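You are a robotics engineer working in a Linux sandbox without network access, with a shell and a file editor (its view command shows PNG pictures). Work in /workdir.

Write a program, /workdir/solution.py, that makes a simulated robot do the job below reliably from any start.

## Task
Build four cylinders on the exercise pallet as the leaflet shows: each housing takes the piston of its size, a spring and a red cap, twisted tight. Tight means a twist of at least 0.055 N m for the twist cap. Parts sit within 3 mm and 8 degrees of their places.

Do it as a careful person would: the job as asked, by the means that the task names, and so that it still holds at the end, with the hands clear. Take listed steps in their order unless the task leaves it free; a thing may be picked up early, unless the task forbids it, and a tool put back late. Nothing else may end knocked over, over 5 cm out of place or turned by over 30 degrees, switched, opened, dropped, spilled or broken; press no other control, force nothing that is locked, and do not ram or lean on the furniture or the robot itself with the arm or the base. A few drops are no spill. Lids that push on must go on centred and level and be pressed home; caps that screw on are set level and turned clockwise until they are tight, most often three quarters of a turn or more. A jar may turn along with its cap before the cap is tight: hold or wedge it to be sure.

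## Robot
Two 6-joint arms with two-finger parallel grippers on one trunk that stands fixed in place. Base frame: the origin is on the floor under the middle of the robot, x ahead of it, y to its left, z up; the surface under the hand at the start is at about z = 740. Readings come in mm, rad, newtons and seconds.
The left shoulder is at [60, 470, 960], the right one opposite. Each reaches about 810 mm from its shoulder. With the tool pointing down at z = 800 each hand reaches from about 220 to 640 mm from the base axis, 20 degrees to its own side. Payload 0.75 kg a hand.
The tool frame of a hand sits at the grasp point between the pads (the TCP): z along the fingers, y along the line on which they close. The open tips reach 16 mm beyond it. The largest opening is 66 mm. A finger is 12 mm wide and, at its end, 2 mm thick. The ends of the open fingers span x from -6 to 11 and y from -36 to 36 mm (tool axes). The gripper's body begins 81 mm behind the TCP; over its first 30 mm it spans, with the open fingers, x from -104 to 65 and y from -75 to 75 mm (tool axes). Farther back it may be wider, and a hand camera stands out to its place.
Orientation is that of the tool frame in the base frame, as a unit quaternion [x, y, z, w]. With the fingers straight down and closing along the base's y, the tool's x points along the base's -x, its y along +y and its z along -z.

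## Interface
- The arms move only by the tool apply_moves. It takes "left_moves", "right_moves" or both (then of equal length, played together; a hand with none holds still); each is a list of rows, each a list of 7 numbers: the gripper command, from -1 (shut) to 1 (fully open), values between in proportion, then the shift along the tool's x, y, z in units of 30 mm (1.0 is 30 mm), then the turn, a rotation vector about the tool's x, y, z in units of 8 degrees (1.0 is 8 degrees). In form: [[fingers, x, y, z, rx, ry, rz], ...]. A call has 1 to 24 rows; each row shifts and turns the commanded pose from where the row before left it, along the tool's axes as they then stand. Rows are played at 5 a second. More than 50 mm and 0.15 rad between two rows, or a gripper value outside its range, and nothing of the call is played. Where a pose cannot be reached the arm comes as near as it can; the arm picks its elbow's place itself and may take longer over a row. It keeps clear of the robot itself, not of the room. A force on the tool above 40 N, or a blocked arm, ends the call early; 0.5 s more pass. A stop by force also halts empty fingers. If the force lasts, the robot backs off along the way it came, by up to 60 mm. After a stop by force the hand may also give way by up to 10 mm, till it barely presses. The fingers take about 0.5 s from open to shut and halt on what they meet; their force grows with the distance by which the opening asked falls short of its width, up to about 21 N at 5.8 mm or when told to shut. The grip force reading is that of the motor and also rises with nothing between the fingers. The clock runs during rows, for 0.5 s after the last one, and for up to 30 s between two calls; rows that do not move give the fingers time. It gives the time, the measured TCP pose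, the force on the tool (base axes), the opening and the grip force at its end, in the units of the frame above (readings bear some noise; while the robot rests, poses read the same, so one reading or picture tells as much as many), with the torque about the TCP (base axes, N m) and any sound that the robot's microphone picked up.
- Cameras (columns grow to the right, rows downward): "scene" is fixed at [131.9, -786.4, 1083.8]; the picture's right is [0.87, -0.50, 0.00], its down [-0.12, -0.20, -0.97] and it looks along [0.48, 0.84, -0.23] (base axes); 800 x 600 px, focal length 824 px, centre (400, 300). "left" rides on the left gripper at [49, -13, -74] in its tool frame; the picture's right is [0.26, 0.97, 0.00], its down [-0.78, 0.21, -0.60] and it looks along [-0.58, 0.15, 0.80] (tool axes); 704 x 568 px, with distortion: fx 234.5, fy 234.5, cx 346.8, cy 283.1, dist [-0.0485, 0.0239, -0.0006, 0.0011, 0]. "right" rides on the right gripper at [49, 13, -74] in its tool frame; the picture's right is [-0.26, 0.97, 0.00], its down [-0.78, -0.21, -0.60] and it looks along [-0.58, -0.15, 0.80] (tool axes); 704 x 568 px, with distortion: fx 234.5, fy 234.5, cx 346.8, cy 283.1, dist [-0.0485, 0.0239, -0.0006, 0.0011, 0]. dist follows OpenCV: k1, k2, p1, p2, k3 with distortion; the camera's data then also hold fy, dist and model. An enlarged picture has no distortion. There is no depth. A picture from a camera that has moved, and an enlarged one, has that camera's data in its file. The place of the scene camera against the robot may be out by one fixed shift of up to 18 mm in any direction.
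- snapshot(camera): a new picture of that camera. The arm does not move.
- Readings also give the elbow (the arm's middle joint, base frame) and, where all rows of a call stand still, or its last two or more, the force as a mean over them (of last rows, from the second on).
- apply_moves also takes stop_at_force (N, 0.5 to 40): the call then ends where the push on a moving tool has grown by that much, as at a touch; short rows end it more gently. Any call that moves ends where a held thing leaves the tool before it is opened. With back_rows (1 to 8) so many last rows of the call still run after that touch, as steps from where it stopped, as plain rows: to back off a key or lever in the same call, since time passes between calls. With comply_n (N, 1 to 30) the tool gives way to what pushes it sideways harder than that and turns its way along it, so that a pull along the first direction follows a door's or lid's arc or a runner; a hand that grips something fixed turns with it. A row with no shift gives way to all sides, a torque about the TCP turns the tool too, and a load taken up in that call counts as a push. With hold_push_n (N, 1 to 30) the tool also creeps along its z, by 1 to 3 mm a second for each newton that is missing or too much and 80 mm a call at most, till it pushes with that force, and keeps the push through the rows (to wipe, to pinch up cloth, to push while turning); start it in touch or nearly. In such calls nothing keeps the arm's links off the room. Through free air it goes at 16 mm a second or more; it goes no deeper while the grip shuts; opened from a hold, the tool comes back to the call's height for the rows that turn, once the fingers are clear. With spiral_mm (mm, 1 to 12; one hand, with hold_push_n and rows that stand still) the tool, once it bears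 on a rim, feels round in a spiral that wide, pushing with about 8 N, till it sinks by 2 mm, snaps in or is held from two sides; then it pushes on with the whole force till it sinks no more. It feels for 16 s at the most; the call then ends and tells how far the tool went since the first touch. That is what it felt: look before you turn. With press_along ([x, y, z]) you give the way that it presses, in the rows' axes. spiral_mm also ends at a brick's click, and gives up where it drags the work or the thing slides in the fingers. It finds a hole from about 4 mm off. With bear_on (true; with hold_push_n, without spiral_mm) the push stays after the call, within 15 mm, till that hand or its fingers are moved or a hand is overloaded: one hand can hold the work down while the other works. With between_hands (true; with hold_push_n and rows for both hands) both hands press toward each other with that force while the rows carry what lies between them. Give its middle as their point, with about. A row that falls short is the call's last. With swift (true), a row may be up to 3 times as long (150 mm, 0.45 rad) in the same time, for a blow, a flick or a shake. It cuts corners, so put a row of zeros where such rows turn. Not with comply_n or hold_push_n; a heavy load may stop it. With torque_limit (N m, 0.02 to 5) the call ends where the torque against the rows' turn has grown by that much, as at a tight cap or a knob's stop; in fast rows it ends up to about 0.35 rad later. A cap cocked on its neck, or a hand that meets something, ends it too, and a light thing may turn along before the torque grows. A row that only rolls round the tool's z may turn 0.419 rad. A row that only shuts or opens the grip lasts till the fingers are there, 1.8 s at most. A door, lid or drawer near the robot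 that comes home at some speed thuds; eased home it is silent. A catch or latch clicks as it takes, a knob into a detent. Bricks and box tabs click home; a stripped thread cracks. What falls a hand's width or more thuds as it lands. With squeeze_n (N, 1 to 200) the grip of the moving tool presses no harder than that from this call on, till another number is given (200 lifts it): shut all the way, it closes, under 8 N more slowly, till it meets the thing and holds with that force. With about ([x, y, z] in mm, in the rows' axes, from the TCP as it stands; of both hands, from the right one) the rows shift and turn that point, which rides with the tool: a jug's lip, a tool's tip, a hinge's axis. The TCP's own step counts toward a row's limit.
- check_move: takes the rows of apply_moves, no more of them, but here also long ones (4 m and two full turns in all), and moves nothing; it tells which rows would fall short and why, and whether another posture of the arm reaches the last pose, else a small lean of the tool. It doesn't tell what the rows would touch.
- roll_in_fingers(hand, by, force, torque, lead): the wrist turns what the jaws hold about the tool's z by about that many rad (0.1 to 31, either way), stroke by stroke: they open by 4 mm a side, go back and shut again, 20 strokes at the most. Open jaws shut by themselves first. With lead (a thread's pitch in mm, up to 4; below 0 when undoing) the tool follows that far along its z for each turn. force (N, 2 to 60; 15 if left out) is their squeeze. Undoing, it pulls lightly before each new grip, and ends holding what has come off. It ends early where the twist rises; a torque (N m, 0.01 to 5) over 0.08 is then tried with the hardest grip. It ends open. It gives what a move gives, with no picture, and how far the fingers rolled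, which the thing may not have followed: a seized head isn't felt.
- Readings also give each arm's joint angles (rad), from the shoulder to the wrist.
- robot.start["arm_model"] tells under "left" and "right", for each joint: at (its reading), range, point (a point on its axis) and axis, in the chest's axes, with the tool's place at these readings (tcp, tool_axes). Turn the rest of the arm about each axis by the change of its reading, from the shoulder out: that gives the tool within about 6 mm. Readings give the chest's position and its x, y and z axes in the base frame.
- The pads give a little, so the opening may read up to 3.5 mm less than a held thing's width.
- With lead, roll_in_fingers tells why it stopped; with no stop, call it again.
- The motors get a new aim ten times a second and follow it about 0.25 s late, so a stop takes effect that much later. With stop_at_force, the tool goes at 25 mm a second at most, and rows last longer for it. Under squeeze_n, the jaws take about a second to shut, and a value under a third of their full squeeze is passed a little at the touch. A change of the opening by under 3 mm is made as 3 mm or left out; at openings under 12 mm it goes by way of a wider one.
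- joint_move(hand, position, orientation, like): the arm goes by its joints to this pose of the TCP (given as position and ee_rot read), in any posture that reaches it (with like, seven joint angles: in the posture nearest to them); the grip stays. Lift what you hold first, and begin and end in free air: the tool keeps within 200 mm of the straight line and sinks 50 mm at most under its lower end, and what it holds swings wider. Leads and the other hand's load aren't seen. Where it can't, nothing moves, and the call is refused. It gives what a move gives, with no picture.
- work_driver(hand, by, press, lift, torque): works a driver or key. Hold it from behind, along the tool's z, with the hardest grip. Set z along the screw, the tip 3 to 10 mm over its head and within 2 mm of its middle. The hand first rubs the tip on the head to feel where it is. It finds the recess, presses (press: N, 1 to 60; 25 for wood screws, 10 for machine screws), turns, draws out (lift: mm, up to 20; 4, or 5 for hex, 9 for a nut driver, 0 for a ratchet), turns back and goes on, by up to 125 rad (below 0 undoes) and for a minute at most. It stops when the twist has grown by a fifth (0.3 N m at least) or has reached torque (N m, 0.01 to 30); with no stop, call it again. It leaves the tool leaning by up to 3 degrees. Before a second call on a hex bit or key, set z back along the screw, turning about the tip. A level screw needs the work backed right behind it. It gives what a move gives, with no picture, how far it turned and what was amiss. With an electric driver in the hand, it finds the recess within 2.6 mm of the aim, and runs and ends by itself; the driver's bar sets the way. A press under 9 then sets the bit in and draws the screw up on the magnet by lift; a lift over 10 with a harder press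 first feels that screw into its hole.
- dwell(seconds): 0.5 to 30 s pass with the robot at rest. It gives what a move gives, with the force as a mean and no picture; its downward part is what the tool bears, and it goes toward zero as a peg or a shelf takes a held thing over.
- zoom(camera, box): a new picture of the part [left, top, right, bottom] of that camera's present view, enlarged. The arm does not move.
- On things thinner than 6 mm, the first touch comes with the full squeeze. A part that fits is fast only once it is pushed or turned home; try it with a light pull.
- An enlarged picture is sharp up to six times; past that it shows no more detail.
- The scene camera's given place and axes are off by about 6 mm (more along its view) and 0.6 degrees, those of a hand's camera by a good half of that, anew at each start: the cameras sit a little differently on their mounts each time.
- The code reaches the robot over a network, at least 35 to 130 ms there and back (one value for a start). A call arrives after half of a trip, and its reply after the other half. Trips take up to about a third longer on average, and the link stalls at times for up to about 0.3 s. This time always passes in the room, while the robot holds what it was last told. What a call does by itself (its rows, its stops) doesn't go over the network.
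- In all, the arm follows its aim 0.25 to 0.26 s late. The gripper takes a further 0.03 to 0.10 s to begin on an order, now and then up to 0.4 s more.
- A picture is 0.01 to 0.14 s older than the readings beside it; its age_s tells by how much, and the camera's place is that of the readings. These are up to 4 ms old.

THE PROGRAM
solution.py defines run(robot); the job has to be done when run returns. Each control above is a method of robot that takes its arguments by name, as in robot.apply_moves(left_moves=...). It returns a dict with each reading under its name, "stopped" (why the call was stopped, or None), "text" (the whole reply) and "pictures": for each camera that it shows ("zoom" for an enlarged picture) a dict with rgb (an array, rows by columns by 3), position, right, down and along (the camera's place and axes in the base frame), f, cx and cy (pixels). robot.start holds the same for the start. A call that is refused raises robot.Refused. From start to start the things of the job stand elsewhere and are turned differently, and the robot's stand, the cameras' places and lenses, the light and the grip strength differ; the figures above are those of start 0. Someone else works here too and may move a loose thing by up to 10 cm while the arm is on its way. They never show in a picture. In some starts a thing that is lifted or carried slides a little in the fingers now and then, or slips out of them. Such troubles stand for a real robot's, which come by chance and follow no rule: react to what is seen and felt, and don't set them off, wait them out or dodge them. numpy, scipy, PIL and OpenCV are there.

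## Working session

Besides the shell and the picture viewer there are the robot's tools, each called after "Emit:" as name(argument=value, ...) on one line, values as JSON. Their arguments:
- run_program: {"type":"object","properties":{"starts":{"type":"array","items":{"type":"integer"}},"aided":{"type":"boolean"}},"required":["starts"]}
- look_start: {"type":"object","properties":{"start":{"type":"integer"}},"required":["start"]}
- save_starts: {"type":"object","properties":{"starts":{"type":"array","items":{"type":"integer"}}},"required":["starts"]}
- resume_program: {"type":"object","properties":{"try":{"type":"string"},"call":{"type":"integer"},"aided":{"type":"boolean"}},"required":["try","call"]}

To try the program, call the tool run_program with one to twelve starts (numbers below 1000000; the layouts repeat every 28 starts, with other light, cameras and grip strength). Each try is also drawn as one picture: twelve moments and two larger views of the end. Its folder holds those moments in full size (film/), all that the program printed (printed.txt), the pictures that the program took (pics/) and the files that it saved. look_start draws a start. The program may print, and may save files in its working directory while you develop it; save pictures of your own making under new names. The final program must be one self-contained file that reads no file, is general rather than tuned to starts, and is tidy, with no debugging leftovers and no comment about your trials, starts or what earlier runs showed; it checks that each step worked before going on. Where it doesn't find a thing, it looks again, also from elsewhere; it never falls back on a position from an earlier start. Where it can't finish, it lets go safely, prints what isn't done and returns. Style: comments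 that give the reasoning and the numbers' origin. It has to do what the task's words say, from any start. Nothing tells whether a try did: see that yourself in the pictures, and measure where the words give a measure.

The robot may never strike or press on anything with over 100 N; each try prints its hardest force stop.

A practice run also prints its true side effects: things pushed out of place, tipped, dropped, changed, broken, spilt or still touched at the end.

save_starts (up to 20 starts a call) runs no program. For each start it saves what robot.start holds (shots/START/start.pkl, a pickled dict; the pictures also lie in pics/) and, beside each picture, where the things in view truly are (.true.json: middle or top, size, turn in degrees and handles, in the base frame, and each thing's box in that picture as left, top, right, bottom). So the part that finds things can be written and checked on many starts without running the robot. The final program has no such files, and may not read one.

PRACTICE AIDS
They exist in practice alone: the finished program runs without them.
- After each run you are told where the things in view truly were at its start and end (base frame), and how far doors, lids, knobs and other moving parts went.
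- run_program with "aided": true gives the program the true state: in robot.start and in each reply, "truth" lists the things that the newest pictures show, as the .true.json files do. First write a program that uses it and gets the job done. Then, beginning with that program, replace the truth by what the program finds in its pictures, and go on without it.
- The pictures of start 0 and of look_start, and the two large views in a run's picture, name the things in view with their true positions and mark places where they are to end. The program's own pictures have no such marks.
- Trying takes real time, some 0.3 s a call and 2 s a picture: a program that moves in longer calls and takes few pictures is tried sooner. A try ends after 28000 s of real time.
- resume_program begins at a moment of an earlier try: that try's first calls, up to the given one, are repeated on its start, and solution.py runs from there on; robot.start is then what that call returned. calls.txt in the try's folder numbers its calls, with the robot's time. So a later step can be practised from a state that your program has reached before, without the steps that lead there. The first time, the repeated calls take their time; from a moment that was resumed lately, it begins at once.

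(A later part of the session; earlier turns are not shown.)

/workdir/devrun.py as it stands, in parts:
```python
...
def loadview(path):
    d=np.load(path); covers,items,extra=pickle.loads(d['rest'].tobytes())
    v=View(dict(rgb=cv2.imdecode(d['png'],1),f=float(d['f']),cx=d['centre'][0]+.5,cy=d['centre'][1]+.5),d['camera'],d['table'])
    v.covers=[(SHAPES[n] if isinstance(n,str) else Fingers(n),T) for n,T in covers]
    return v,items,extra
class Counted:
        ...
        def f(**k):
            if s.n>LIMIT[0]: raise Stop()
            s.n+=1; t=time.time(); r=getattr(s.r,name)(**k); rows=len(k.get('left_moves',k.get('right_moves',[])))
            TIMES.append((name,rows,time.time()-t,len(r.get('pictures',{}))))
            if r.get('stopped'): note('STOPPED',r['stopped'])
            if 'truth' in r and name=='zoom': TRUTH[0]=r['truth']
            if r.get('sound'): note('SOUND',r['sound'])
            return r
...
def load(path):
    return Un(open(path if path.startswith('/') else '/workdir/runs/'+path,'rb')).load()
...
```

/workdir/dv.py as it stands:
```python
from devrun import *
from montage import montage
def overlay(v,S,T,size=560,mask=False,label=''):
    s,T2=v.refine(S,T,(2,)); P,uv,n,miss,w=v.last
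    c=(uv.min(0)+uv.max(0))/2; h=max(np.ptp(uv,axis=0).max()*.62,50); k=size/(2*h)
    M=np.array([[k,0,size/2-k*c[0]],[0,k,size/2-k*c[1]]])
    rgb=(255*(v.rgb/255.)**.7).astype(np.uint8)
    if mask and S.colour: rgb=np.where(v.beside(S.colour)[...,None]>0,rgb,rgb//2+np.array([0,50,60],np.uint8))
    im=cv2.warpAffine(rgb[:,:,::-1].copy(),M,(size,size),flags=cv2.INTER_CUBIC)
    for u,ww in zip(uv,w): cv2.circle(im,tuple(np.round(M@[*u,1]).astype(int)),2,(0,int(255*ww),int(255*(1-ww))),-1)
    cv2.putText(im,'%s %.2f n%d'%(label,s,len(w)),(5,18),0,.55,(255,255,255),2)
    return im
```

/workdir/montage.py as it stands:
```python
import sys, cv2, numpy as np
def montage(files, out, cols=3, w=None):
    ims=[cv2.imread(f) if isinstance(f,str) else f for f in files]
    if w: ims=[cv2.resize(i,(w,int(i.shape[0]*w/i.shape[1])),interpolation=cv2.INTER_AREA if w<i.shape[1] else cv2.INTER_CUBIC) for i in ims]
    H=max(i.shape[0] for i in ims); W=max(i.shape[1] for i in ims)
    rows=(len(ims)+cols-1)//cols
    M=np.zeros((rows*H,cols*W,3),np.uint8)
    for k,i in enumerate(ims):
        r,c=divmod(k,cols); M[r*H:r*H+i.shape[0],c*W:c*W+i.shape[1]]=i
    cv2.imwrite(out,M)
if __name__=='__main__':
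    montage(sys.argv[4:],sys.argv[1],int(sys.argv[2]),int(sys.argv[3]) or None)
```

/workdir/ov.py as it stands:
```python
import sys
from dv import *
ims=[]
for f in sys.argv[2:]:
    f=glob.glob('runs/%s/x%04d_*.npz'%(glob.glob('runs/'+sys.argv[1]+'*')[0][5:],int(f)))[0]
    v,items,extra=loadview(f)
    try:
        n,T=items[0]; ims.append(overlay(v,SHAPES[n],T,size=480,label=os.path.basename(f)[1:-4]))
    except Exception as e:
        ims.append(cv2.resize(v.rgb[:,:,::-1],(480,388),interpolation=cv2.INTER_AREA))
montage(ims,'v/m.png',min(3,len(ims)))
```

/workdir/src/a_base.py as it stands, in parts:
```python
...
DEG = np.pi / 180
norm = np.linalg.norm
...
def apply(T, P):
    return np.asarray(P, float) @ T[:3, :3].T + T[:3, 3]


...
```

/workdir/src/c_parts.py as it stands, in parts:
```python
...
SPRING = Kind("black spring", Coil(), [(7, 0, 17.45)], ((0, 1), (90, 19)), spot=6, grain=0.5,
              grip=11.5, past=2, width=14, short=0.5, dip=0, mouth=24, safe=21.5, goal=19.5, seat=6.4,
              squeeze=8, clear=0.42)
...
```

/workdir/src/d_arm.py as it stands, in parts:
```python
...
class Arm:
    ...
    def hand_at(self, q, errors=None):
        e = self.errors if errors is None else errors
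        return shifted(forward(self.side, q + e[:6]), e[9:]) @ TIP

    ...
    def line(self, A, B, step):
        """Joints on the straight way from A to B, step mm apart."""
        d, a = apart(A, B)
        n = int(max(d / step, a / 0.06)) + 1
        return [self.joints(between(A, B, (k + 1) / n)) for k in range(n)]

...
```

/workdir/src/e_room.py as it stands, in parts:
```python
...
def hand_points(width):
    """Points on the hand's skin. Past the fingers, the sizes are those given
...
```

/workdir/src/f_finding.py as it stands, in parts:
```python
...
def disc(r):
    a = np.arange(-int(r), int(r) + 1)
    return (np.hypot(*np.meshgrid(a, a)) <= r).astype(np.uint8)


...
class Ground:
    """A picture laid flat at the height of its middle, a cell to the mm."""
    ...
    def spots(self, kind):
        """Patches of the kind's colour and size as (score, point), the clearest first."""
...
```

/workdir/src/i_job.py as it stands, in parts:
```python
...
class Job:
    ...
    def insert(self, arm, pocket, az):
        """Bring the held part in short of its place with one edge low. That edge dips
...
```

```bash
cd /workdir && sed -n '/===== 1 far left/,$p' runs/049_start143/log.txt | grep -v "lower\|home\|recognise\|housing" | cut -c1-130 | sed -n '1,175p' | grep -v "901\.\|903\.\|900\.\]\|902\."
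```

```text
#150 ===== 1 far left t 216 real 251
#150   travel left [626.  271.6 905.9] lift 0 rows 12 q [-0.3  0.9  0.7  0.   1.4  0.1]
#153  grasp left cost 0.46 lean 30.00 pitch 30.00 way [ 0.6 -0.  -1. ] open 24.50
#153   travel left [613.9 262.5 808.9] lift 0 rows 9 q [-0.4  0.7  1.5  0.1  0.5 -0.2]
#155   watch brass piston 0.71 moved [-0.7  0.8 -2.7] tilt 1.18 low 750.76
#159   watch brass piston 0.66 moved [ 1.  -0.1 -0.7] tilt 1.60 low 749.97
#160   shut miss [-0.5 -0.2  0.6] w 7.20
#161   travel left [559.6  74.3 853.3] lift 0.05 rows 10 q [-0.7  0.8  1.   0.   0.8  0. ]
#163   held 0.68 slid [-0.4 -0.7  0. ] swung 1.46 pitch 28.92 w 7.20 y -0.43
#175   held 0.56 slid [-20.4   3.5   5.8] swung 57.23 pitch 29.29 w 7.20 y -0.28
#175   down [21.7  3.7 20.3] spare -1.33 tilt [-44.6 -11. ]
#176   travel left [341.5  36.7 787.4] lift 0.10 rows 15 q [-0.8  1.1  0.7 -0.4  1.7 -0.4]
#178   held 0.63 slid [20.2 -3.4 -5.7] swung 56.72 pitch 28.46 w 7.20 y -0.40
#182   set down 0.77 tilt 55.81
#184   travel left [347.   56.9 905.9] lift 0 rows 11 q [-1.   0.4  1.4  0.   1.1  0.1]
#187  grasp left cost 25.96 lean 1.12 pitch 100.00 way [ 0.5 -0.4 -1. ] open 24.50
#187   travel left [359.7  35.3 782.8] lift 0 rows 10 q [-1.   0.8  1.2 -0.   1.1 -0.7]
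#189   watch brass piston 0.73 moved [0.7 0.2 0.7] tilt 101.07 low 739.81
#193   watch brass piston 0.63 moved [-0.3  0.2 -0.2] tilt 101.05 low 739.64
#194   shut miss [-0.7  0.4  0.1] w 7.20
#195   travel left [345.   18.6 768.9] lift 0 rows 15 q [-1.   0.9  1.1  0.   1.2  0.4]
#197   held 0.73 slid [-0.9 -0.4 -0.1] swung 0.26 pitch 100.10 w 7.20 y -0.40
#200   set down -0.56 tilt 102.84
#202   travel left [346.9  44.6 905.9] lift 0 rows 7 q [-1.   0.5  1.4  0.   1.1  0.1]
#205  grasp right cost 23.60 lean 30.83 pitch 70.00 way [ 0.1  0.6 -1. ] open 24.50
#206   travel right [349.1  -1.2 783.6] lift 0 rows 18 q [0.9 0.7 1.5 0.7 0.6 1.7]
#208   watch brass piston 0.65 moved [-0.7  0.4  1.4] tilt 100.53 low 740.27
#212   watch brass piston 0.68 moved [-0.2  0.1 -0.7] tilt 99.50 low 739.68
#213   shut miss [ 0.7 -0.3  0.4] w 7.20
#214   travel right [341.5  38.3 781.6] lift 0.05 rows 38 q [ 0.8  0.8  1.6  1.5  0.7 -2.2]
#217   held 0.67 slid [ 2.1  0.2 -1. ] swung 1.85 pitch 70.58 w 7.20 y 0.22
#222   set down 0.29 tilt 14.33
#227  grasp left cost 1.07 lean 30.00 pitch 30.00 way [ 0.5 -0.4 -1. ] open 24.50
#228   travel left [319.3  23.3 800.9] lift 0 rows 13 q [-1.3  0.7  1.4  0.6  1.1 -1.8]
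#230   watch brass piston 0.77 moved [-0.3  0.5 -5.3] tilt 1.79 low 740.16
#234   watch brass piston 0.69 moved [ 0.4 -0.  -0.8] tilt 1.91 low 739.36
#235   shut miss [-0.9 -0.7  0.1] w 7.20
#236   travel left [558.8  74.9 851.9] lift 0.10 rows 19 q [-0.7  0.8  1.1  0.   0.8  0. ]
#238   held 0.67 slid [-0.7 -0.4  0.8] swung 1.66 pitch 28.34 w 7.20 y -0.40
#246   held 0.66 slid [0. 0. 0.] swung 0.00 pitch 28.34 w 7.60 y -0.40
#246   down [ 1.2  0.7 24.5] spare -5.46 tilt [4.  0.2]
#247   travel left [558.6  75.5 852.3] lift 0 rows 3 q [-0.7  0.8  1.   0.   0.9  0. ]
#249   held 0.64 slid [ 1.   0.4 -0.3] swung 2.97 pitch 31.22 w 7.60 y -0.24
#258   held 0.62 slid [0. 0. 0.] swung 0.00 pitch 31.22 w 7.20 y -0.24
#258   down [-1.   0.  17.3] spare 1.68 tilt [ 5.1 -0. ]
#262  seated? brass piston True 0.62 [-0.2  0.2 -0.5] tilt 0.00
#262 ===== 1 far right t 382 real 441
#262   travel left [427.  330.  905.9] lift 0 rows 12 q [-0.4  0.1  1.9  0.   0.9  0.1]
#265  grasp left cost 16.78 lean 45.70 pitch 60.00 way [ 0.6 -0.  -1. ] open 24.50
#265   travel left [389.6 316.8 788.1] lift 0 rows 33 q [-0.7  0.3  2.6  2.3  0.6  0.3]
#268   watch blue piston 0.70 moved [-0.8  2.3 -2.8] tilt 104.44 low 739.60
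#272   watch blue piston 0.65 moved [-0.3 -0.8  0.2] tilt 104.61 low 739.88
#273   shut miss [1.1 0.1 0.4] w 7.60
#274   travel left [341.7  33.2 781. ] lift 0.30 rows 41 q [-0.7  0.7  1.8 -1.6  0.8  2.4]
#277   held 0.66 slid [ 0.2 -0.1  0.5] swung 1.13 pitch 59.36 w 7.60 y -0.14
#281   set down -0.03 tilt 5.22
#283   travel left [345.7  52.7 905.9] lift 0 rows 21 q [-1.   0.4  1.4  0.   1.1  0.1]
#286  grasp left cost 2.05 lean 45.00 pitch 45.00 way [ 0.2 -0.2 -1. ] open 24.50
#286   travel left [315.1   6.7 795.6] lift 0 rows 22 q [-1.3  1.2  0.7  0.7  1.7 -2.1]
#288   watch blue piston 0.78 moved [ 0.9 -0.1 -1.7] tilt 0.81 low 738.17
#292   watch blue piston 0.70 moved [-0.3  0.5  0.4] tilt 1.22 low 738.49
#293   shut miss [ 0.6  0.3 -0.8] w 7.60
#294   travel left [560.7   6.5 851.5] lift 0.15 rows 23 q [-0.8  0.8  1.   0.   0.6  0. ]
#297   held 0.67 slid [ 0.2 -0.3  0.2] swung 1.69 pitch 43.97 w 7.60 y -0.14
#307   held 0.64 slid [0. 0. 0.] swung 0.00 pitch 43.97 w 7.20 y -0.14
#307   down [-0.3  0.2 15.7] spare 3.29 tilt [ 7.6 -0.2]
#311  seated? blue piston True 0.55 [-0.2 -0.6  0.1] tilt 0.00
#311 ===== 1 near left t 458 real 524
#311   travel left [556.2 269.  905.9] lift 0 rows 11 q [-0.4  0.6  1.2  0.   1.2  0.1]
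#314  grasp left cost 0.17 lean 20.00 pitch 20.00 way [ 0.6 -0.1 -1. ] open 24.50
#314   travel left [551.  259.3 805.5] lift 0 rows 6 q [-0.4  0.6  1.6 -0.1  0.6  0.2]
#316   watch blue piston 0.78 moved [ 0.1  0.7 -1.2] tilt 0.57 low 749.10
#320   watch blue piston 0.75 moved [0.  0.5 0.2] tilt 0.70 low 749.32
#321   shut miss [-1.3 -1.8 -0.1] w 7.20
#322   travel left [448.9  74.9 853. ] lift 0.05 rows 10 q [-0.8  0.6  1.3  0.   1.   0. ]
#324   held 0.69 slid [-1.2 -0.2 -0.6] swung 1.20 pitch 19.08 w 7.20 y -0.24
#334   held 0.70 slid [0. 0. 0.] swung 0.00 pitch 19.08 w 7.20 y -0.24
#334   down [ 0.4  0.4 17.3] spare 1.65 tilt [6.9 0.1]
#338  seated? blue piston True 0.52 [-0.5  0.6 -0.8] tilt 0.00
#338 ===== 1 near right t 489 real 562
#338   travel left [460.2 272.2 905.9] lift 0 rows 9 q [-0.5  0.3  1.7  0.   1.   0.1]
#340   travel left [618.2 271.7 905.9] lift 0 rows 9 q [-0.3  0.8  0.8  0.   1.4  0.1]
#342   travel left [454.8 419.3 905.9] lift 0 rows 11 q [-0.1  0.1  1.9  0.   0.9  0.1]
#344   travel left [614.2 419.1 905.9] lift 0 rows 8 q [-0.1  0.6  1.1  0.   1.2  0.1]
#348   travel left [570.3 480.2 905.9] lift 0 rows 4 q [0.  0.5 1.4 0.  1.1 0.1]
#354  grasp left cost 12.85 lean 45.17 pitch 55.00 way [ 0.6  0.2 -1. ] open 24.50
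#354   travel left [584.2 512.7 790.8] lift 0 rows 21 q [ 0.4  1.   1.  -0.7  1.5 -1. ]
#355 LAG left [84.8  4.6 -0.1  3.9  4.1 -0.1] [ 0.3  1.   1.  -0.7  1.5 -1. ]
#355 MISHAP the arm fell short
#357 LAG left [  0.3 -50.2  -3.4   3.5  -2.8   9.1] [ 0.3  1.   1.  -0.7  1.5 -1. ]
#358   travel left [570.6 480.  905.9] lift 0 rows 21 q [0.  0.5 1.4 0.  1.1 0.1]
#361  grasp left cost 17.33 lean 45.20 pitch 55.00 way [ 0.6  0.2 -1. ] open 24.50
#361   travel left [583.3 512.5 791.3] lift 0 rows 21 q [ 0.4  1.   1.  -0.7  1.5 -1. ]
#362 LAG left [ 84.9   5.3   0.6 -13.1   5.2   2.6] [ 0.3  1.   1.  -0.7  1.5 -1. ]
#362 MISHAP the arm fell short
#364 LAG left [ -0.5 -45.5  -6.6   4.3  -4.1   0.2] [ 0.3  1.   1.  -0.7  1.5 -1. ]
#365   travel left [570.  479.8 905.9] lift 0 rows 21 q [0.  0.5 1.4 0.  1.1 0.1]
#369  grasp left cost 21.31 lean 44.81 pitch 55.00 way [ 0.6  0.2 -1. ] open 24.50
#369   travel left [582.8 512.  792.4] lift 0 rows 21 q [ 0.4  1.   1.  -0.7  1.5 -1. ]
#370 LAG left [82.4  3.2  4.7 -9.3  3.   4.5] [ 0.3  1.   1.  -0.7  1.5 -1. ]
#370 MISHAP the arm fell short
#373 STOPPED stopped (left hand): the arm was blocked; the commanded pose is now the measured one
#373   travel left [569.3 479.8 905.9] lift 0 rows 21 q [0.  0.5 1.4 0.  1.1 0.1]
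#376  grasp left cost 23.42 lean 10.03 pitch 110.00 way [ 0.6  0.2 -1. ] open 24.50
#376   travel left [584.1 466.3 789.6] lift 0 rows 19 q [-0.1  0.8  1.2  0.2  1.1 -1.7]
#378   watch blue piston 0.73 moved [-0.1  1.3 -2.5] tilt 99.70 low 741.72
#384   watch blue piston 0.17 moved [5.1 0.5 4.4] tilt 125.61 low 743.59
#384 MISHAP the blue piston is not where it was
#386   travel left [570.5 481.6 905.9] lift 0 rows 19 q [0.  0.5 1.4 0.  1.1 0.1]
#390  grasp left cost 8.90 lean 45.77 pitch 50.00 way [ 0.6  0.2 -1. ] open 24.50
#390   travel left [577.9 513.2 788.1] lift 0 rows 29 q [ 0.4  0.7  1.7 -1.2  0.8 -1. ]
#393   watch blue piston 0.69 moved [-1.3  1.7  0.8] tilt 96.37 low 741.22
#398   watch blue piston 0.21 moved [  7.6  -1.2 -12.7] tilt 74.19 low 724.59
#398 MISHAP the blue piston is not where it was
#400   travel left [595.2 494.5 905.9] lift 0 rows 29 q [0.  0.6 1.2 0.  1.2 0.1]
#405  grasp left cost 23.46 lean 20.89 pitch 85.00 way [ 0.3  0.1 -1. ] open 19.50
#405   travel left [622.2 507.4 786.9] lift 0 rows 19 q [ 0.2  1.   0.8 -0.3  1.4 -1.2]
#407   watch blue piston 0.75 moved [0.7 1.3 0.2] tilt 105.83 low 742.11
#413   watch blue piston 0.71 moved [-0.1  0.3  0.3] tilt 105.95 low 742.39
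#414   shut miss [-0.6 -0.4  0.1] w 7.20
#415   travel left [344.8  50.8 769.5] lift 0.15 rows 23 q [-0.9  0.6  1.6 -0.3  0.7 -2. ]
#417 LAG left [ -0.3  37.2 -13.2  58.3 -11.  -32.8] [-0.9  0.6  1.6 -0.4  0.7 -2. ]
#418   held 0.75 slid [ 0.8 -0.1  0.7] swung 0.58 pitch 84.52 w 7.20 y -0.16
#419 LAG left [  3.5  34.4  -6.1  61.3 -12.6 -34.1] [-0.9  0.7  1.6 -0.5  0.7 -1.9]
#430   set down 0.16 tilt 107.00
#432 LAG left [  1.6  35.7  -7.4  56.1 -16.1 -28. ] [-0.9  0.6  1.6 -0.6  0.7 -1.8]
#432   travel left [334.4  47.4 905.9] lift 0 rows 29 q [-1.   0.4  1.4  0.   1.1  0.1]
#436  grasp left cost 22.59 lean 43.50 pitch 60.00 way [ 0.5 -0.4 -1. ] open 24.50
#436   travel left [336.7  69.3 784.6] lift 0 rows 29 q [-0.7  0.6  1.9 -1.3  0.6 -1. ]
#439   watch blue piston 0.69 moved [ 1.2  1.5 -0.8] tilt 104.90 low 738.20
#444   watch blue piston 0.61 moved [-0.   0.5 -0. ] tilt 103.68 low 738.06
#445   shut miss [ 0.4  0.4 -0.2] w 7.20
#446   travel left [341.9  34.  781.9] lift 0.05 rows 37 q [-0.7  0.7  1.9 -1.6  0.8  2.4]
#450   held 0.64 slid [ 1.7 -0.4 -0.9] swung 1.22 pitch 57.95 w 7.20 y -0.24
#456   set down 0.01 tilt 1.06
#458   travel left [340.4  43.9 905.9] lift 0 rows 21 q [-1.   0.5  1.4  0.   1.1  0.1]
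#461  grasp left cost 0.10 lean 20.00 pitch 20.00 way [ 0.5 -0.4 -1. ] open 24.50
#461   travel left [327.9  37.1 795.3] lift 0 rows 6 q [-1.   0.5  1.7 -0.   0.5  0.1]
#462 LAG left [ -2.3  16.2  -4.   71.7  14.3 -61.9] [-1.   0.5  1.7 -0.1  0.5  0.2]
#463   watch blue piston 0.81 moved [ 0.4  1.3 -0.9] tilt 0.51 low 739.20
#464 LAG left [ -4.8   5.1   0.4  92.7   9.3 -83.9] [-1.   0.5  1.8 -0.1  0.5  0.2]
#464 MISHAP the arm fell short
#467   travel left [338.3  44.1 905.9] lift 0 rows 6 q [-1.   0.5  1.4  0.   1.1  0.1]
#470  grasp left cost 0.33 lean 20.00 pitch 20.00 way [ 0.5 -0.4 -1. ] open 24.50
#470   travel left [347.9  21.8 795.5] lift 0 rows 28 q [-0.9  1.1  0.7 -0.2  1.7  2.5]
#473   watch blue piston 0.83 moved [ 1.3  0.3 -1.3] tilt 0.49 low 738.95
#477   watch blue piston 0.76 moved [0.2 0.2 0.2] tilt 0.68 low 739.13
#478   shut miss [0.3 1.2 1.3] w 7.60
#479   travel left [449.    8.2 854.2] lift 0.05 rows 31 q [-0.9  0.9  0.8  0.   1.2  0. ]
#482   held 0.71 slid [-0.4 -0.2  0.2] swung 1.09 pitch 17.10 w 7.60 y -0.19
#493   held 0.66 slid [0. 0. 0.] swung 0.00 pitch 17.10 w 7.60 y -0.19
#493   down [ 1.   0.3 18.2] spare 0.85 tilt [ 6.5 -0.7]
#497  seated? blue piston True 0.53 [-0.3  0.3 -0.4] tilt 0.00
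#497 ===== 2 far left t 753 real 847
#511  grasp right cost 12.13 lean 20.00 pitch 20.00 way [ 0.4  0.5 -1. ] open 30
#511   travel right [ 542.9 -178.1  795.8] lift 0 rows 6 q [ 0.6  0.7  1.4 -0.   0.7  0. ]
#513   watch black spring 0.70 moved [-0.2  0.6  0.7] tilt 0.37 low 746.83
#517   watch black spring 0.65 moved [-0.2  0.4  0.2] tilt 0.28 low 747.07
#518   shut miss [-1.4 -1.  -0.1] w 13.70
#519   travel right [342.5  35.9 774.7] lift 0.10 rows 14 q [ 1.1  0.8  1.3 -0.   0.7 -0. ]
#521   held 0.70 slid [-0.1 -0.  -0. ] swung 0.40 pitch 20.34 w 13.70 y 0.05
#525   set down 0.74 tilt 1.38
#530  grasp left cost 0.74 lean 25.00 pitch 25.00 way [ 0.5 -0.4 -1. ] open 30
#531   travel left [327.3  20.3 788.6] lift 0 rows 13 q [-1.2  0.8  1.2  0.5  1.2 -1.9]
#533   watch black spring 0.69 moved [ 1.1 -0.8 -0.7] tilt 0.66 low 738.15
#537   watch black spring 0.66 moved [-0.2  0.4  0.3] tilt 0.66 low 738.46
#538   shut miss [-1.7 -0.8  0.4] w 13.70
```

```bash
cd /workdir && ls runs/049_start143 | grep -v "^x0\|^ck_"; sed -n '354,357p;372,374p;414,418p' runs/049_start143/calls.txt | cut -c1-400; ls runs/049_start143/film
```

```text
calls.txt
film
film.png
log.txt
pics
printed.txt
solution.py
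354 505.4 s zoom
355 510.9 s apply_moves
356 512.3 s apply_moves
357 514.5 s apply_moves
372 545.8 s apply_moves
373 546.9 s joint_move
374 551.9 s apply_moves
414 622.8 s apply_moves
415 625.0 s apply_moves
416 633.4 s apply_moves
417 634.7 s apply_moves
418 634.8 s zoom
00_0s.png
01_44s.png
02_85s.png
03_137s.png
04_196s.png
05_273s.png
06_380s.png
07_526s.png
08_690s.png
09_855s.png
10_1001s.png
11_1160s.png
```

View /workdir/runs/049_start143/film.png

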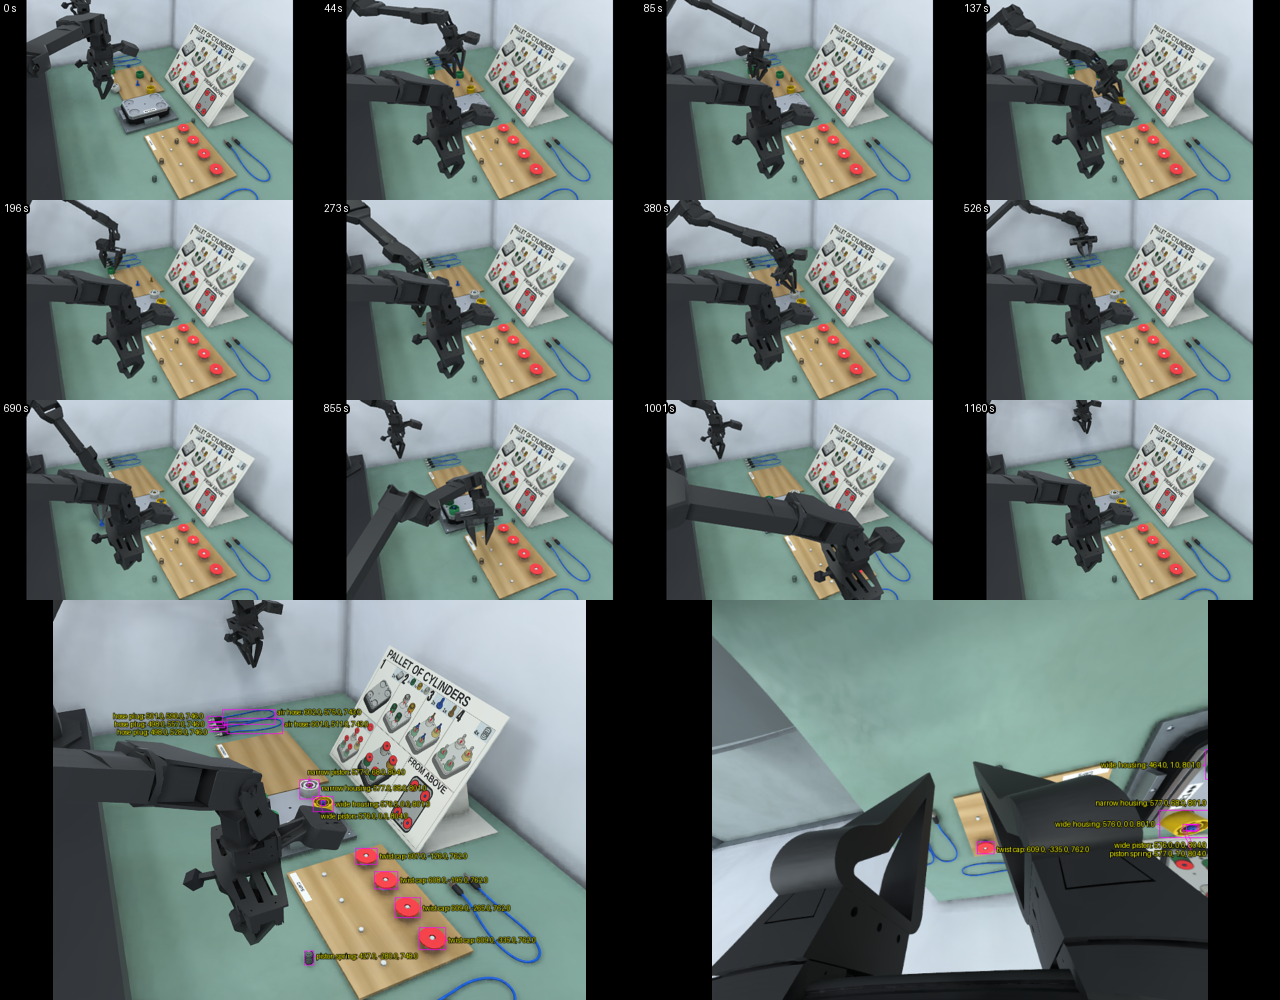

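```bash
cd /workdir && cat > t60.py <<'EOF'
from devrun import *
job=load('049_start143/ck_1_near_right.pkl'); a=job.arms[0]; print(job.room.pallet[:3,3], np.arctan2(job.room.pallet[1,0],job.room.pallet[0,0])/DEG)
H=None
for q in ([0.3,1.0,1.0,-.7,1.5,-1.0],):
    H=a.hand_at(np.array(q)); print(H[:3,3], 'wrist',apply(H,[0,0,-216]), apply(H,hand_points(24)).max(0))
# wall lines in scan pictures
for run,n in (('049_start143',344),('049_start143',348),('049_start141',255)):
    fs=sorted(glob.glob(f'runs/{run}/x*_scan.npz')); f=min(fs,key=lambda f:abs(int(f.split('/x')[1][:4])-n-1))
    v,_,_=loadview(f); print(f, v.eye)
    g=Ground(v,np.array([520,520,740.]),400); im=g.rgb[::-1,::-1,::-1].copy()
    for k in range(200,901,100):
        cv2.line(im,(0,920-k),(10,920-k),(0,0,255)); cv2.putText(im,str(k),(12,925-k),0,.4,(0,0,255))
        cv2.line(im,(920-k,0),(920-k,800),(0,0,255)); cv2.putText(im,str(k),(905-k,25),0,.4,(0,0,255))
    cv2.imwrite(f'v/g{n}.png',im)
from montage import montage
montage(['v/g344.png','v/g255.png'],'v/m.png',2,640)
EOF
python3 t60.py; grep -n "^#34[0-9]\|^#35[0-5]" runs/049_start143/log.txt | cut -c1-140 | tail -8
```

```text
[517.   35.5 792.7] 0.12881249735991926
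[579.1 483.6 796. ] wrist [592.3 635.1 949.5] [665.5 685.9 999.2]
runs/049_start143/x0344_scan.npz [392.8 415.9 986.9]
runs/049_start143/x0350_scan.npz [510.  468.2 984. ]
runs/049_start141/x0256_scan.npz [381.3 502.  985.9]
265:#351   recognise blue piston 0.67 [584.  468.1 752.1] tilt 100.17 low 744.21 tint 1.00
266:#352   recognise blue piston 0.54 [588.3 520.1 766. ] tilt 102.55 low 758.49 tint 0.12
267:#353   recognise blue piston 0.41 [649.  537.7 744.6] tilt 101.18 low 736.67 tint 0.41
268:#354   recognise blue piston 0.22 [532.2 587.8 745.5] tilt 109.38 low 737.42 tint 0.26
269:#354  grasp left cost 12.85 lean 45.17 pitch 55.00 way [ 0.6  0.2 -1. ] open 24.50
270:#354   travel left [584.2 512.7 790.8] lift 0 rows 21 q [ 0.4  1.   1.  -0.7  1.5 -1. ]
271:#355 LAG left [84.8  4.6 -0.1  3.9  4.1 -0.1] [ 0.3  1.   1.  -0.7  1.5 -1. ]
272:#355 MISHAP the arm fell short
```

View /workdir/v/m.png

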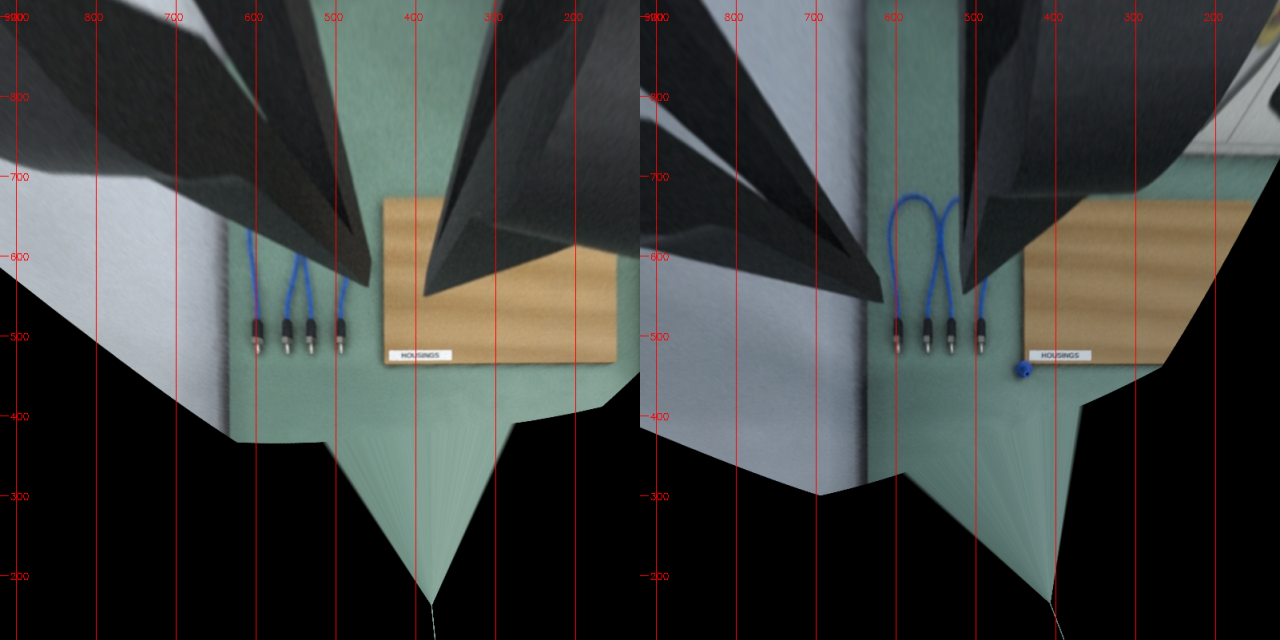

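```bash
cd /workdir && ls shots | tr '\n' ' '; python3 - <<'EOF'
import glob,sys
sys.path.insert(0,'/workdir')
from montage import montage
fs=[glob.glob(f'/workdir/shots/{k}/pics/000_scene.png')[0] for k in range(28)]
montage(fs,'/workdir/v/m.png',7,220)
EOF
```

```text
0 1 10 11 12 13 14 15 16 17 18 19 2 20 21 22 23 24 25 26 27 3 4 5 6 7 8 9 
```

View /workdir/v/m.png

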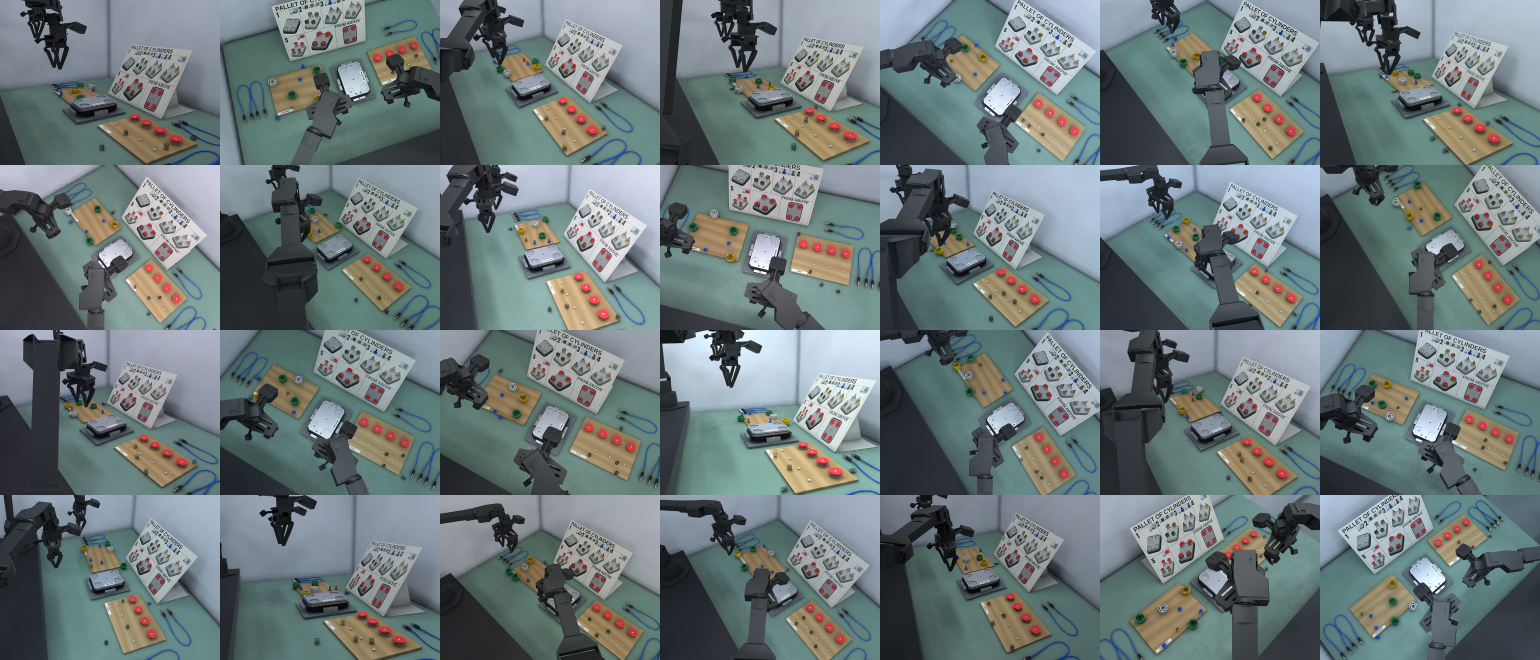

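```bash
cd /workdir && sed -n '/===== 2 near right/,$p' runs/049_start144/log.txt | cut -c1-130 | head -24; cat > t61.py <<'EOF'
from devrun import *
from montage import montage
ims=[]
for run,p in (('049_start144',(434,-257,757.)),('049_start143',(427,-280,757.))):
    fs=sorted(glob.glob(f'runs/{run}/x*_scan.npz')); k=0
    for f in fs:
        v,_,_=loadview(f)
        if norm(v.eye[:2]+[100,0]-p[:2])<110 and k<3:
            g=Ground(v,np.array(p),60); sp=g.spots(SPRING); print(f,v.eye,[(round(s,2),q[:2]) for s,q in sp]); k+=1
            light=g.colour['light'].astype(np.float32); d=cv2.morphologyEx(light, cv2.MORPH_CLOSE, disc(11)) - light
            ims+= [cv2.resize(np.vstack([g.rgb[::-1,::-1,::-1],np.dstack([np.clip(d[::-1,::-1]*300,0,255).astype(np.uint8)]*3)]),None,fx=2,fy=2)]
montage(ims,'v/m.png',6)
EOF
python3 t61.py
```

```text
#419 ===== 2 near right t 594 real 707
#419   travel right [ 471.  -199.2  899.2] lift 0 rows 11 q [ 0.5  0.4  1.5  0.1  1.1 -0. ]
#421   travel right [ 617.3 -201.7  897.8] lift 0 rows 8 q [ 0.4  0.8  0.7  0.1  1.3 -0. ]
#424   recognise red cap 0.84 [ 608.1 -119.4  760.3] tilt 0.04 low 756.33 tint 1.00
#425   recognise red cap 0.80 [ 610.7 -258.9  760.8] tilt 0.69 low 756.63 tint 1.00
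#426   recognise black spring 0.13 [ 757.9 -250.2  739. ] tilt 95.71 low 731.20 tint 1.00
#427   recognise black spring 0.15 [ 713.5 -241.   748.6] tilt 86.50 low 741.15 tint 1.00
#427   travel right [ 468.5 -348.8  899.2] lift 0 rows 10 q [ 0.2  0.2  1.8  0.1  1.  -0. ]
#430   recognise black spring 0.11 [ 612.3 -332.   736.4] tilt 89.03 low 729.45 tint 1.00
#431   recognise black spring 0.17 [ 517.4 -424.6  726.3] tilt 96.61 low 718.42 tint 1.00
#432   recognise black spring 0.23 [ 512.4 -460.   730.5] tilt 86.93 low 723.30 tint 1.00
#433   recognise black spring 0.34 [ 509.9 -425.7  714.6] tilt 25.26 low 703.76 tint 1.00
#433   travel right [ 627.  -345.3  899.2] lift 0 rows 9 q [ 0.2  0.7  0.9  0.1  1.3 -0. ]
#436   recognise black spring 0.21 [ 568.6 -455.1  761.8] tilt 74.43 low 752.74 tint 1.00
#437   recognise black spring 0.13 [ 605.  -188.7  726. ] tilt 91.91 low 718.91 tint 1.00
#437   travel right [ 330. -329.  900.] lift 0 rows 12 q [ 0.4 -0.1  2.1  0.1  1.1  0.5]
#438   travel left [456.6 275.3 904.3] lift 0 rows 7 q [-0.5  0.2  1.7  0.   0.9  0. ]
#440   travel left [614.6 277.8 904.3] lift 0 rows 9 q [-0.4  0.8  0.9  0.   1.3  0. ]
#442   travel left [448.8 423.  904.3] lift 0 rows 11 q [-0.1  0.1  1.9  0.   0.9  0. ]
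#445   recognise black spring 0.15 [501.9 560.1 700.7] tilt 87.83 low 693.50 tint 1.00
#446   recognise black spring 0.16 [494.6 503.1 729. ] tilt 99.38 low 720.78 tint 1.00
#446   travel left [608.1 425.7 904.3] lift 0 rows 8 q [-0.1  0.6  1.2  0.   1.2  0. ]
#448   travel left [330. 329. 900.] lift 0 rows 11 q [-0.5 -0.1  2.1  0.   1.  -0.5]
#449   travel right [ 465.8 -476.7  899.2] lift 0 rows 8 q [-0.1  0.1  1.9  0.1  1.  -0. ]
runs/049_start144/x0309_scan.npz [ 413.1 -222.4  986.2] [(np.float32(0.94), array([ 435., -252.])), (np.float32(0.34), array([ 463., -286.])), (np.float32(0.34), array([ 461., -214.])), (np.float32(0.32), array([ 463., -316.]))]
runs/049_start144/x0392_scan.npz [ 440.7 -261.6  986.6] [(np.float32(0.91), array([ 435., -255.])), (np.float32(0.33), array([ 462., -214.])), (np.float32(0.33), array([ 464., -307.])), (np.float32(0.3), array([ 464., -278.]))]
runs/049_start144/x0421_scan.npz [ 411.7 -222.7  986.7] [(np.float32(0.94), array([ 434., -252.])), (np.float32(0.38), array([ 463., -317.])), (np.float32(0.37), array([ 461., -216.])), (np.float32(0.35), array([ 462., -281.]))]
runs/049_start143/x0500_scan.npz [ 410.3 -223.8  986.4] [(np.float32(0.95), array([ 424., -277.])), (np.float32(0.83), array([ 468., -233.])), (np.float32(0.32), array([ 458., -317.])), (np.float32(0.3), array([ 458., -340.]))]
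runs/049_start143/x0571_scan.npz [ 409.7 -267.3  985.2] [(np.float32(0.91), array([ 423., -279.])), (np.float32(0.86), array([ 466., -234.])), (np.float32(0.32), array([ 457., -290.])), (np.float32(0.31), array([ 458., -326.]))]
runs/049_start143/x0602_scan.npz [ 408.4 -226.5  986.1] [(np.float32(0.96), array([ 424., -278.])), (np.float32(0.32), array([ 458., -250.])), (np.float32(0.31), array([ 459., -305.]))]
```

View /workdir/v/m.png

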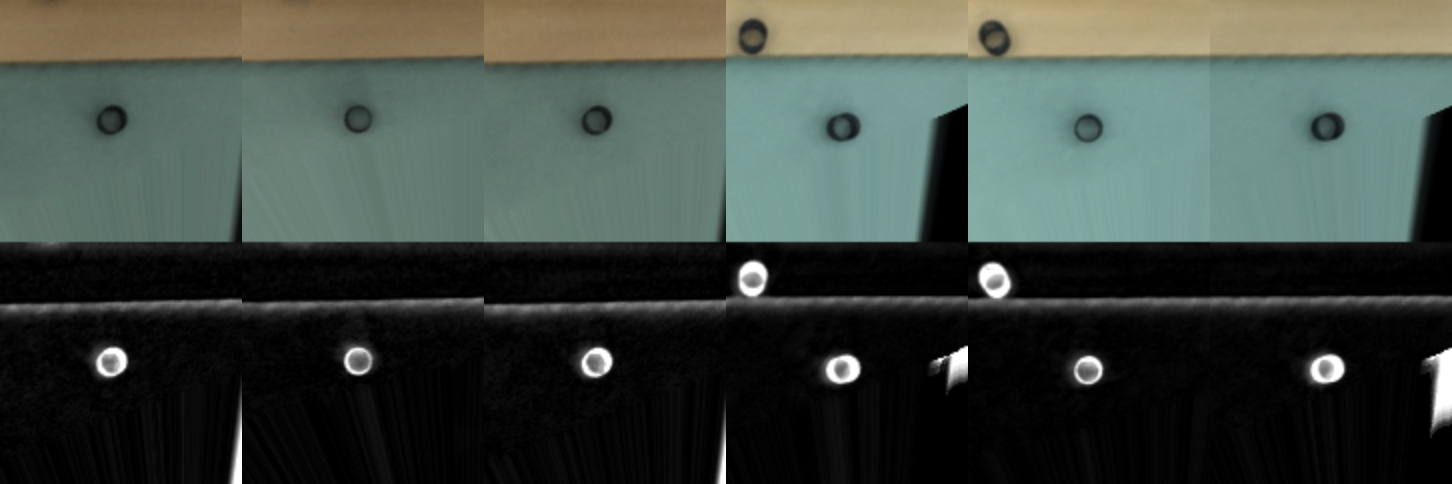

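```bash
cd /workdir && grep -n "^#31[0-4] \|^#39[3-5] " runs/049_start144/log.txt | cut -c1-120; grep "^#50[0-9] " runs/049_start143/log.txt | cut -c1-120; python3 ov.py 049_start144 310 311 312; cp v/m.png v/a.png;  python3 ov.py 049_start143 501 502 503; python3 montage.py v/m.png 1 0 v/a.png v/m.png
```

```text
240:#310   recognise black spring 0.66 [ 494.6 -149.9  755.5] tilt 0.40 low 746.69 tint 1.00
241:#311   recognise black spring 0.60 [ 504.7 -223.2  756. ] tilt 0.55 low 747.19 tint 1.00
242:#312   recognise black spring 0.70 [ 496.6 -110.8  754.9] tilt 0.21 low 746.15 tint 1.00
243:#313   recognise black spring 0.71 [ 434.8 -254.6  735.4] tilt 8.88 low 725.69 tint 1.00
244:#314   recognise black spring 0.11 [654.1 -86.4 677.4] tilt 95.01 low 669.70 tint 1.00
309:#393   recognise red cap 0.85 [ 613.2 -328.4  761. ] tilt 0.19 low 756.92 tint 1.00
310:#394   recognise black spring 0.53 [ 503.2 -224.8  759.7] tilt 0.90 low 750.82 tint 1.00
311:#394  grasp right cost 0.66 lean 30.00 pitch 30.00 way [ 0.4  0.5 -1. ] open 30
312:#394   travel right [ 485.7 -244.4  800.7] lift 0 rows 28 q [ 0.6  0.9  1.  -0.2  1.7  2.5]
#501   recognise black spring 0.72 [ 555.5 -170.4  755.2] tilt 0.48 low 746.41 tint 1.00
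#502   recognise black spring 0.72 [ 424.7 -282.   732.7] tilt 13.61 low 722.59 tint 1.00
#503   recognise black spring 0.48 [ 469.  -233.3  755.2] tilt 0.75 low 746.38 tint 1.00
#504   recognise black spring 0.07 [ 562.1 -133.   778.4] tilt 85.27 low 770.67 tint 1.00
#505   recognise black spring 0.10 [ 621.  -265.8  719.4] tilt 92.13 low 712.33 tint 1.00
#505   travel right [ 557.8 -187.   901.1] lift 0 rows 6 q [ 0.5  0.7  1.  -0.   1.3 -0. ]
#508   recognise red cap 0.86 [ 607.1 -195.3  761.2] tilt 0.51 low 757.07 tint 1.00
#509   recognise red cap 0.86 [ 607.  -125.5  760.9] tilt 0.42 low 756.80 tint 1.00
```

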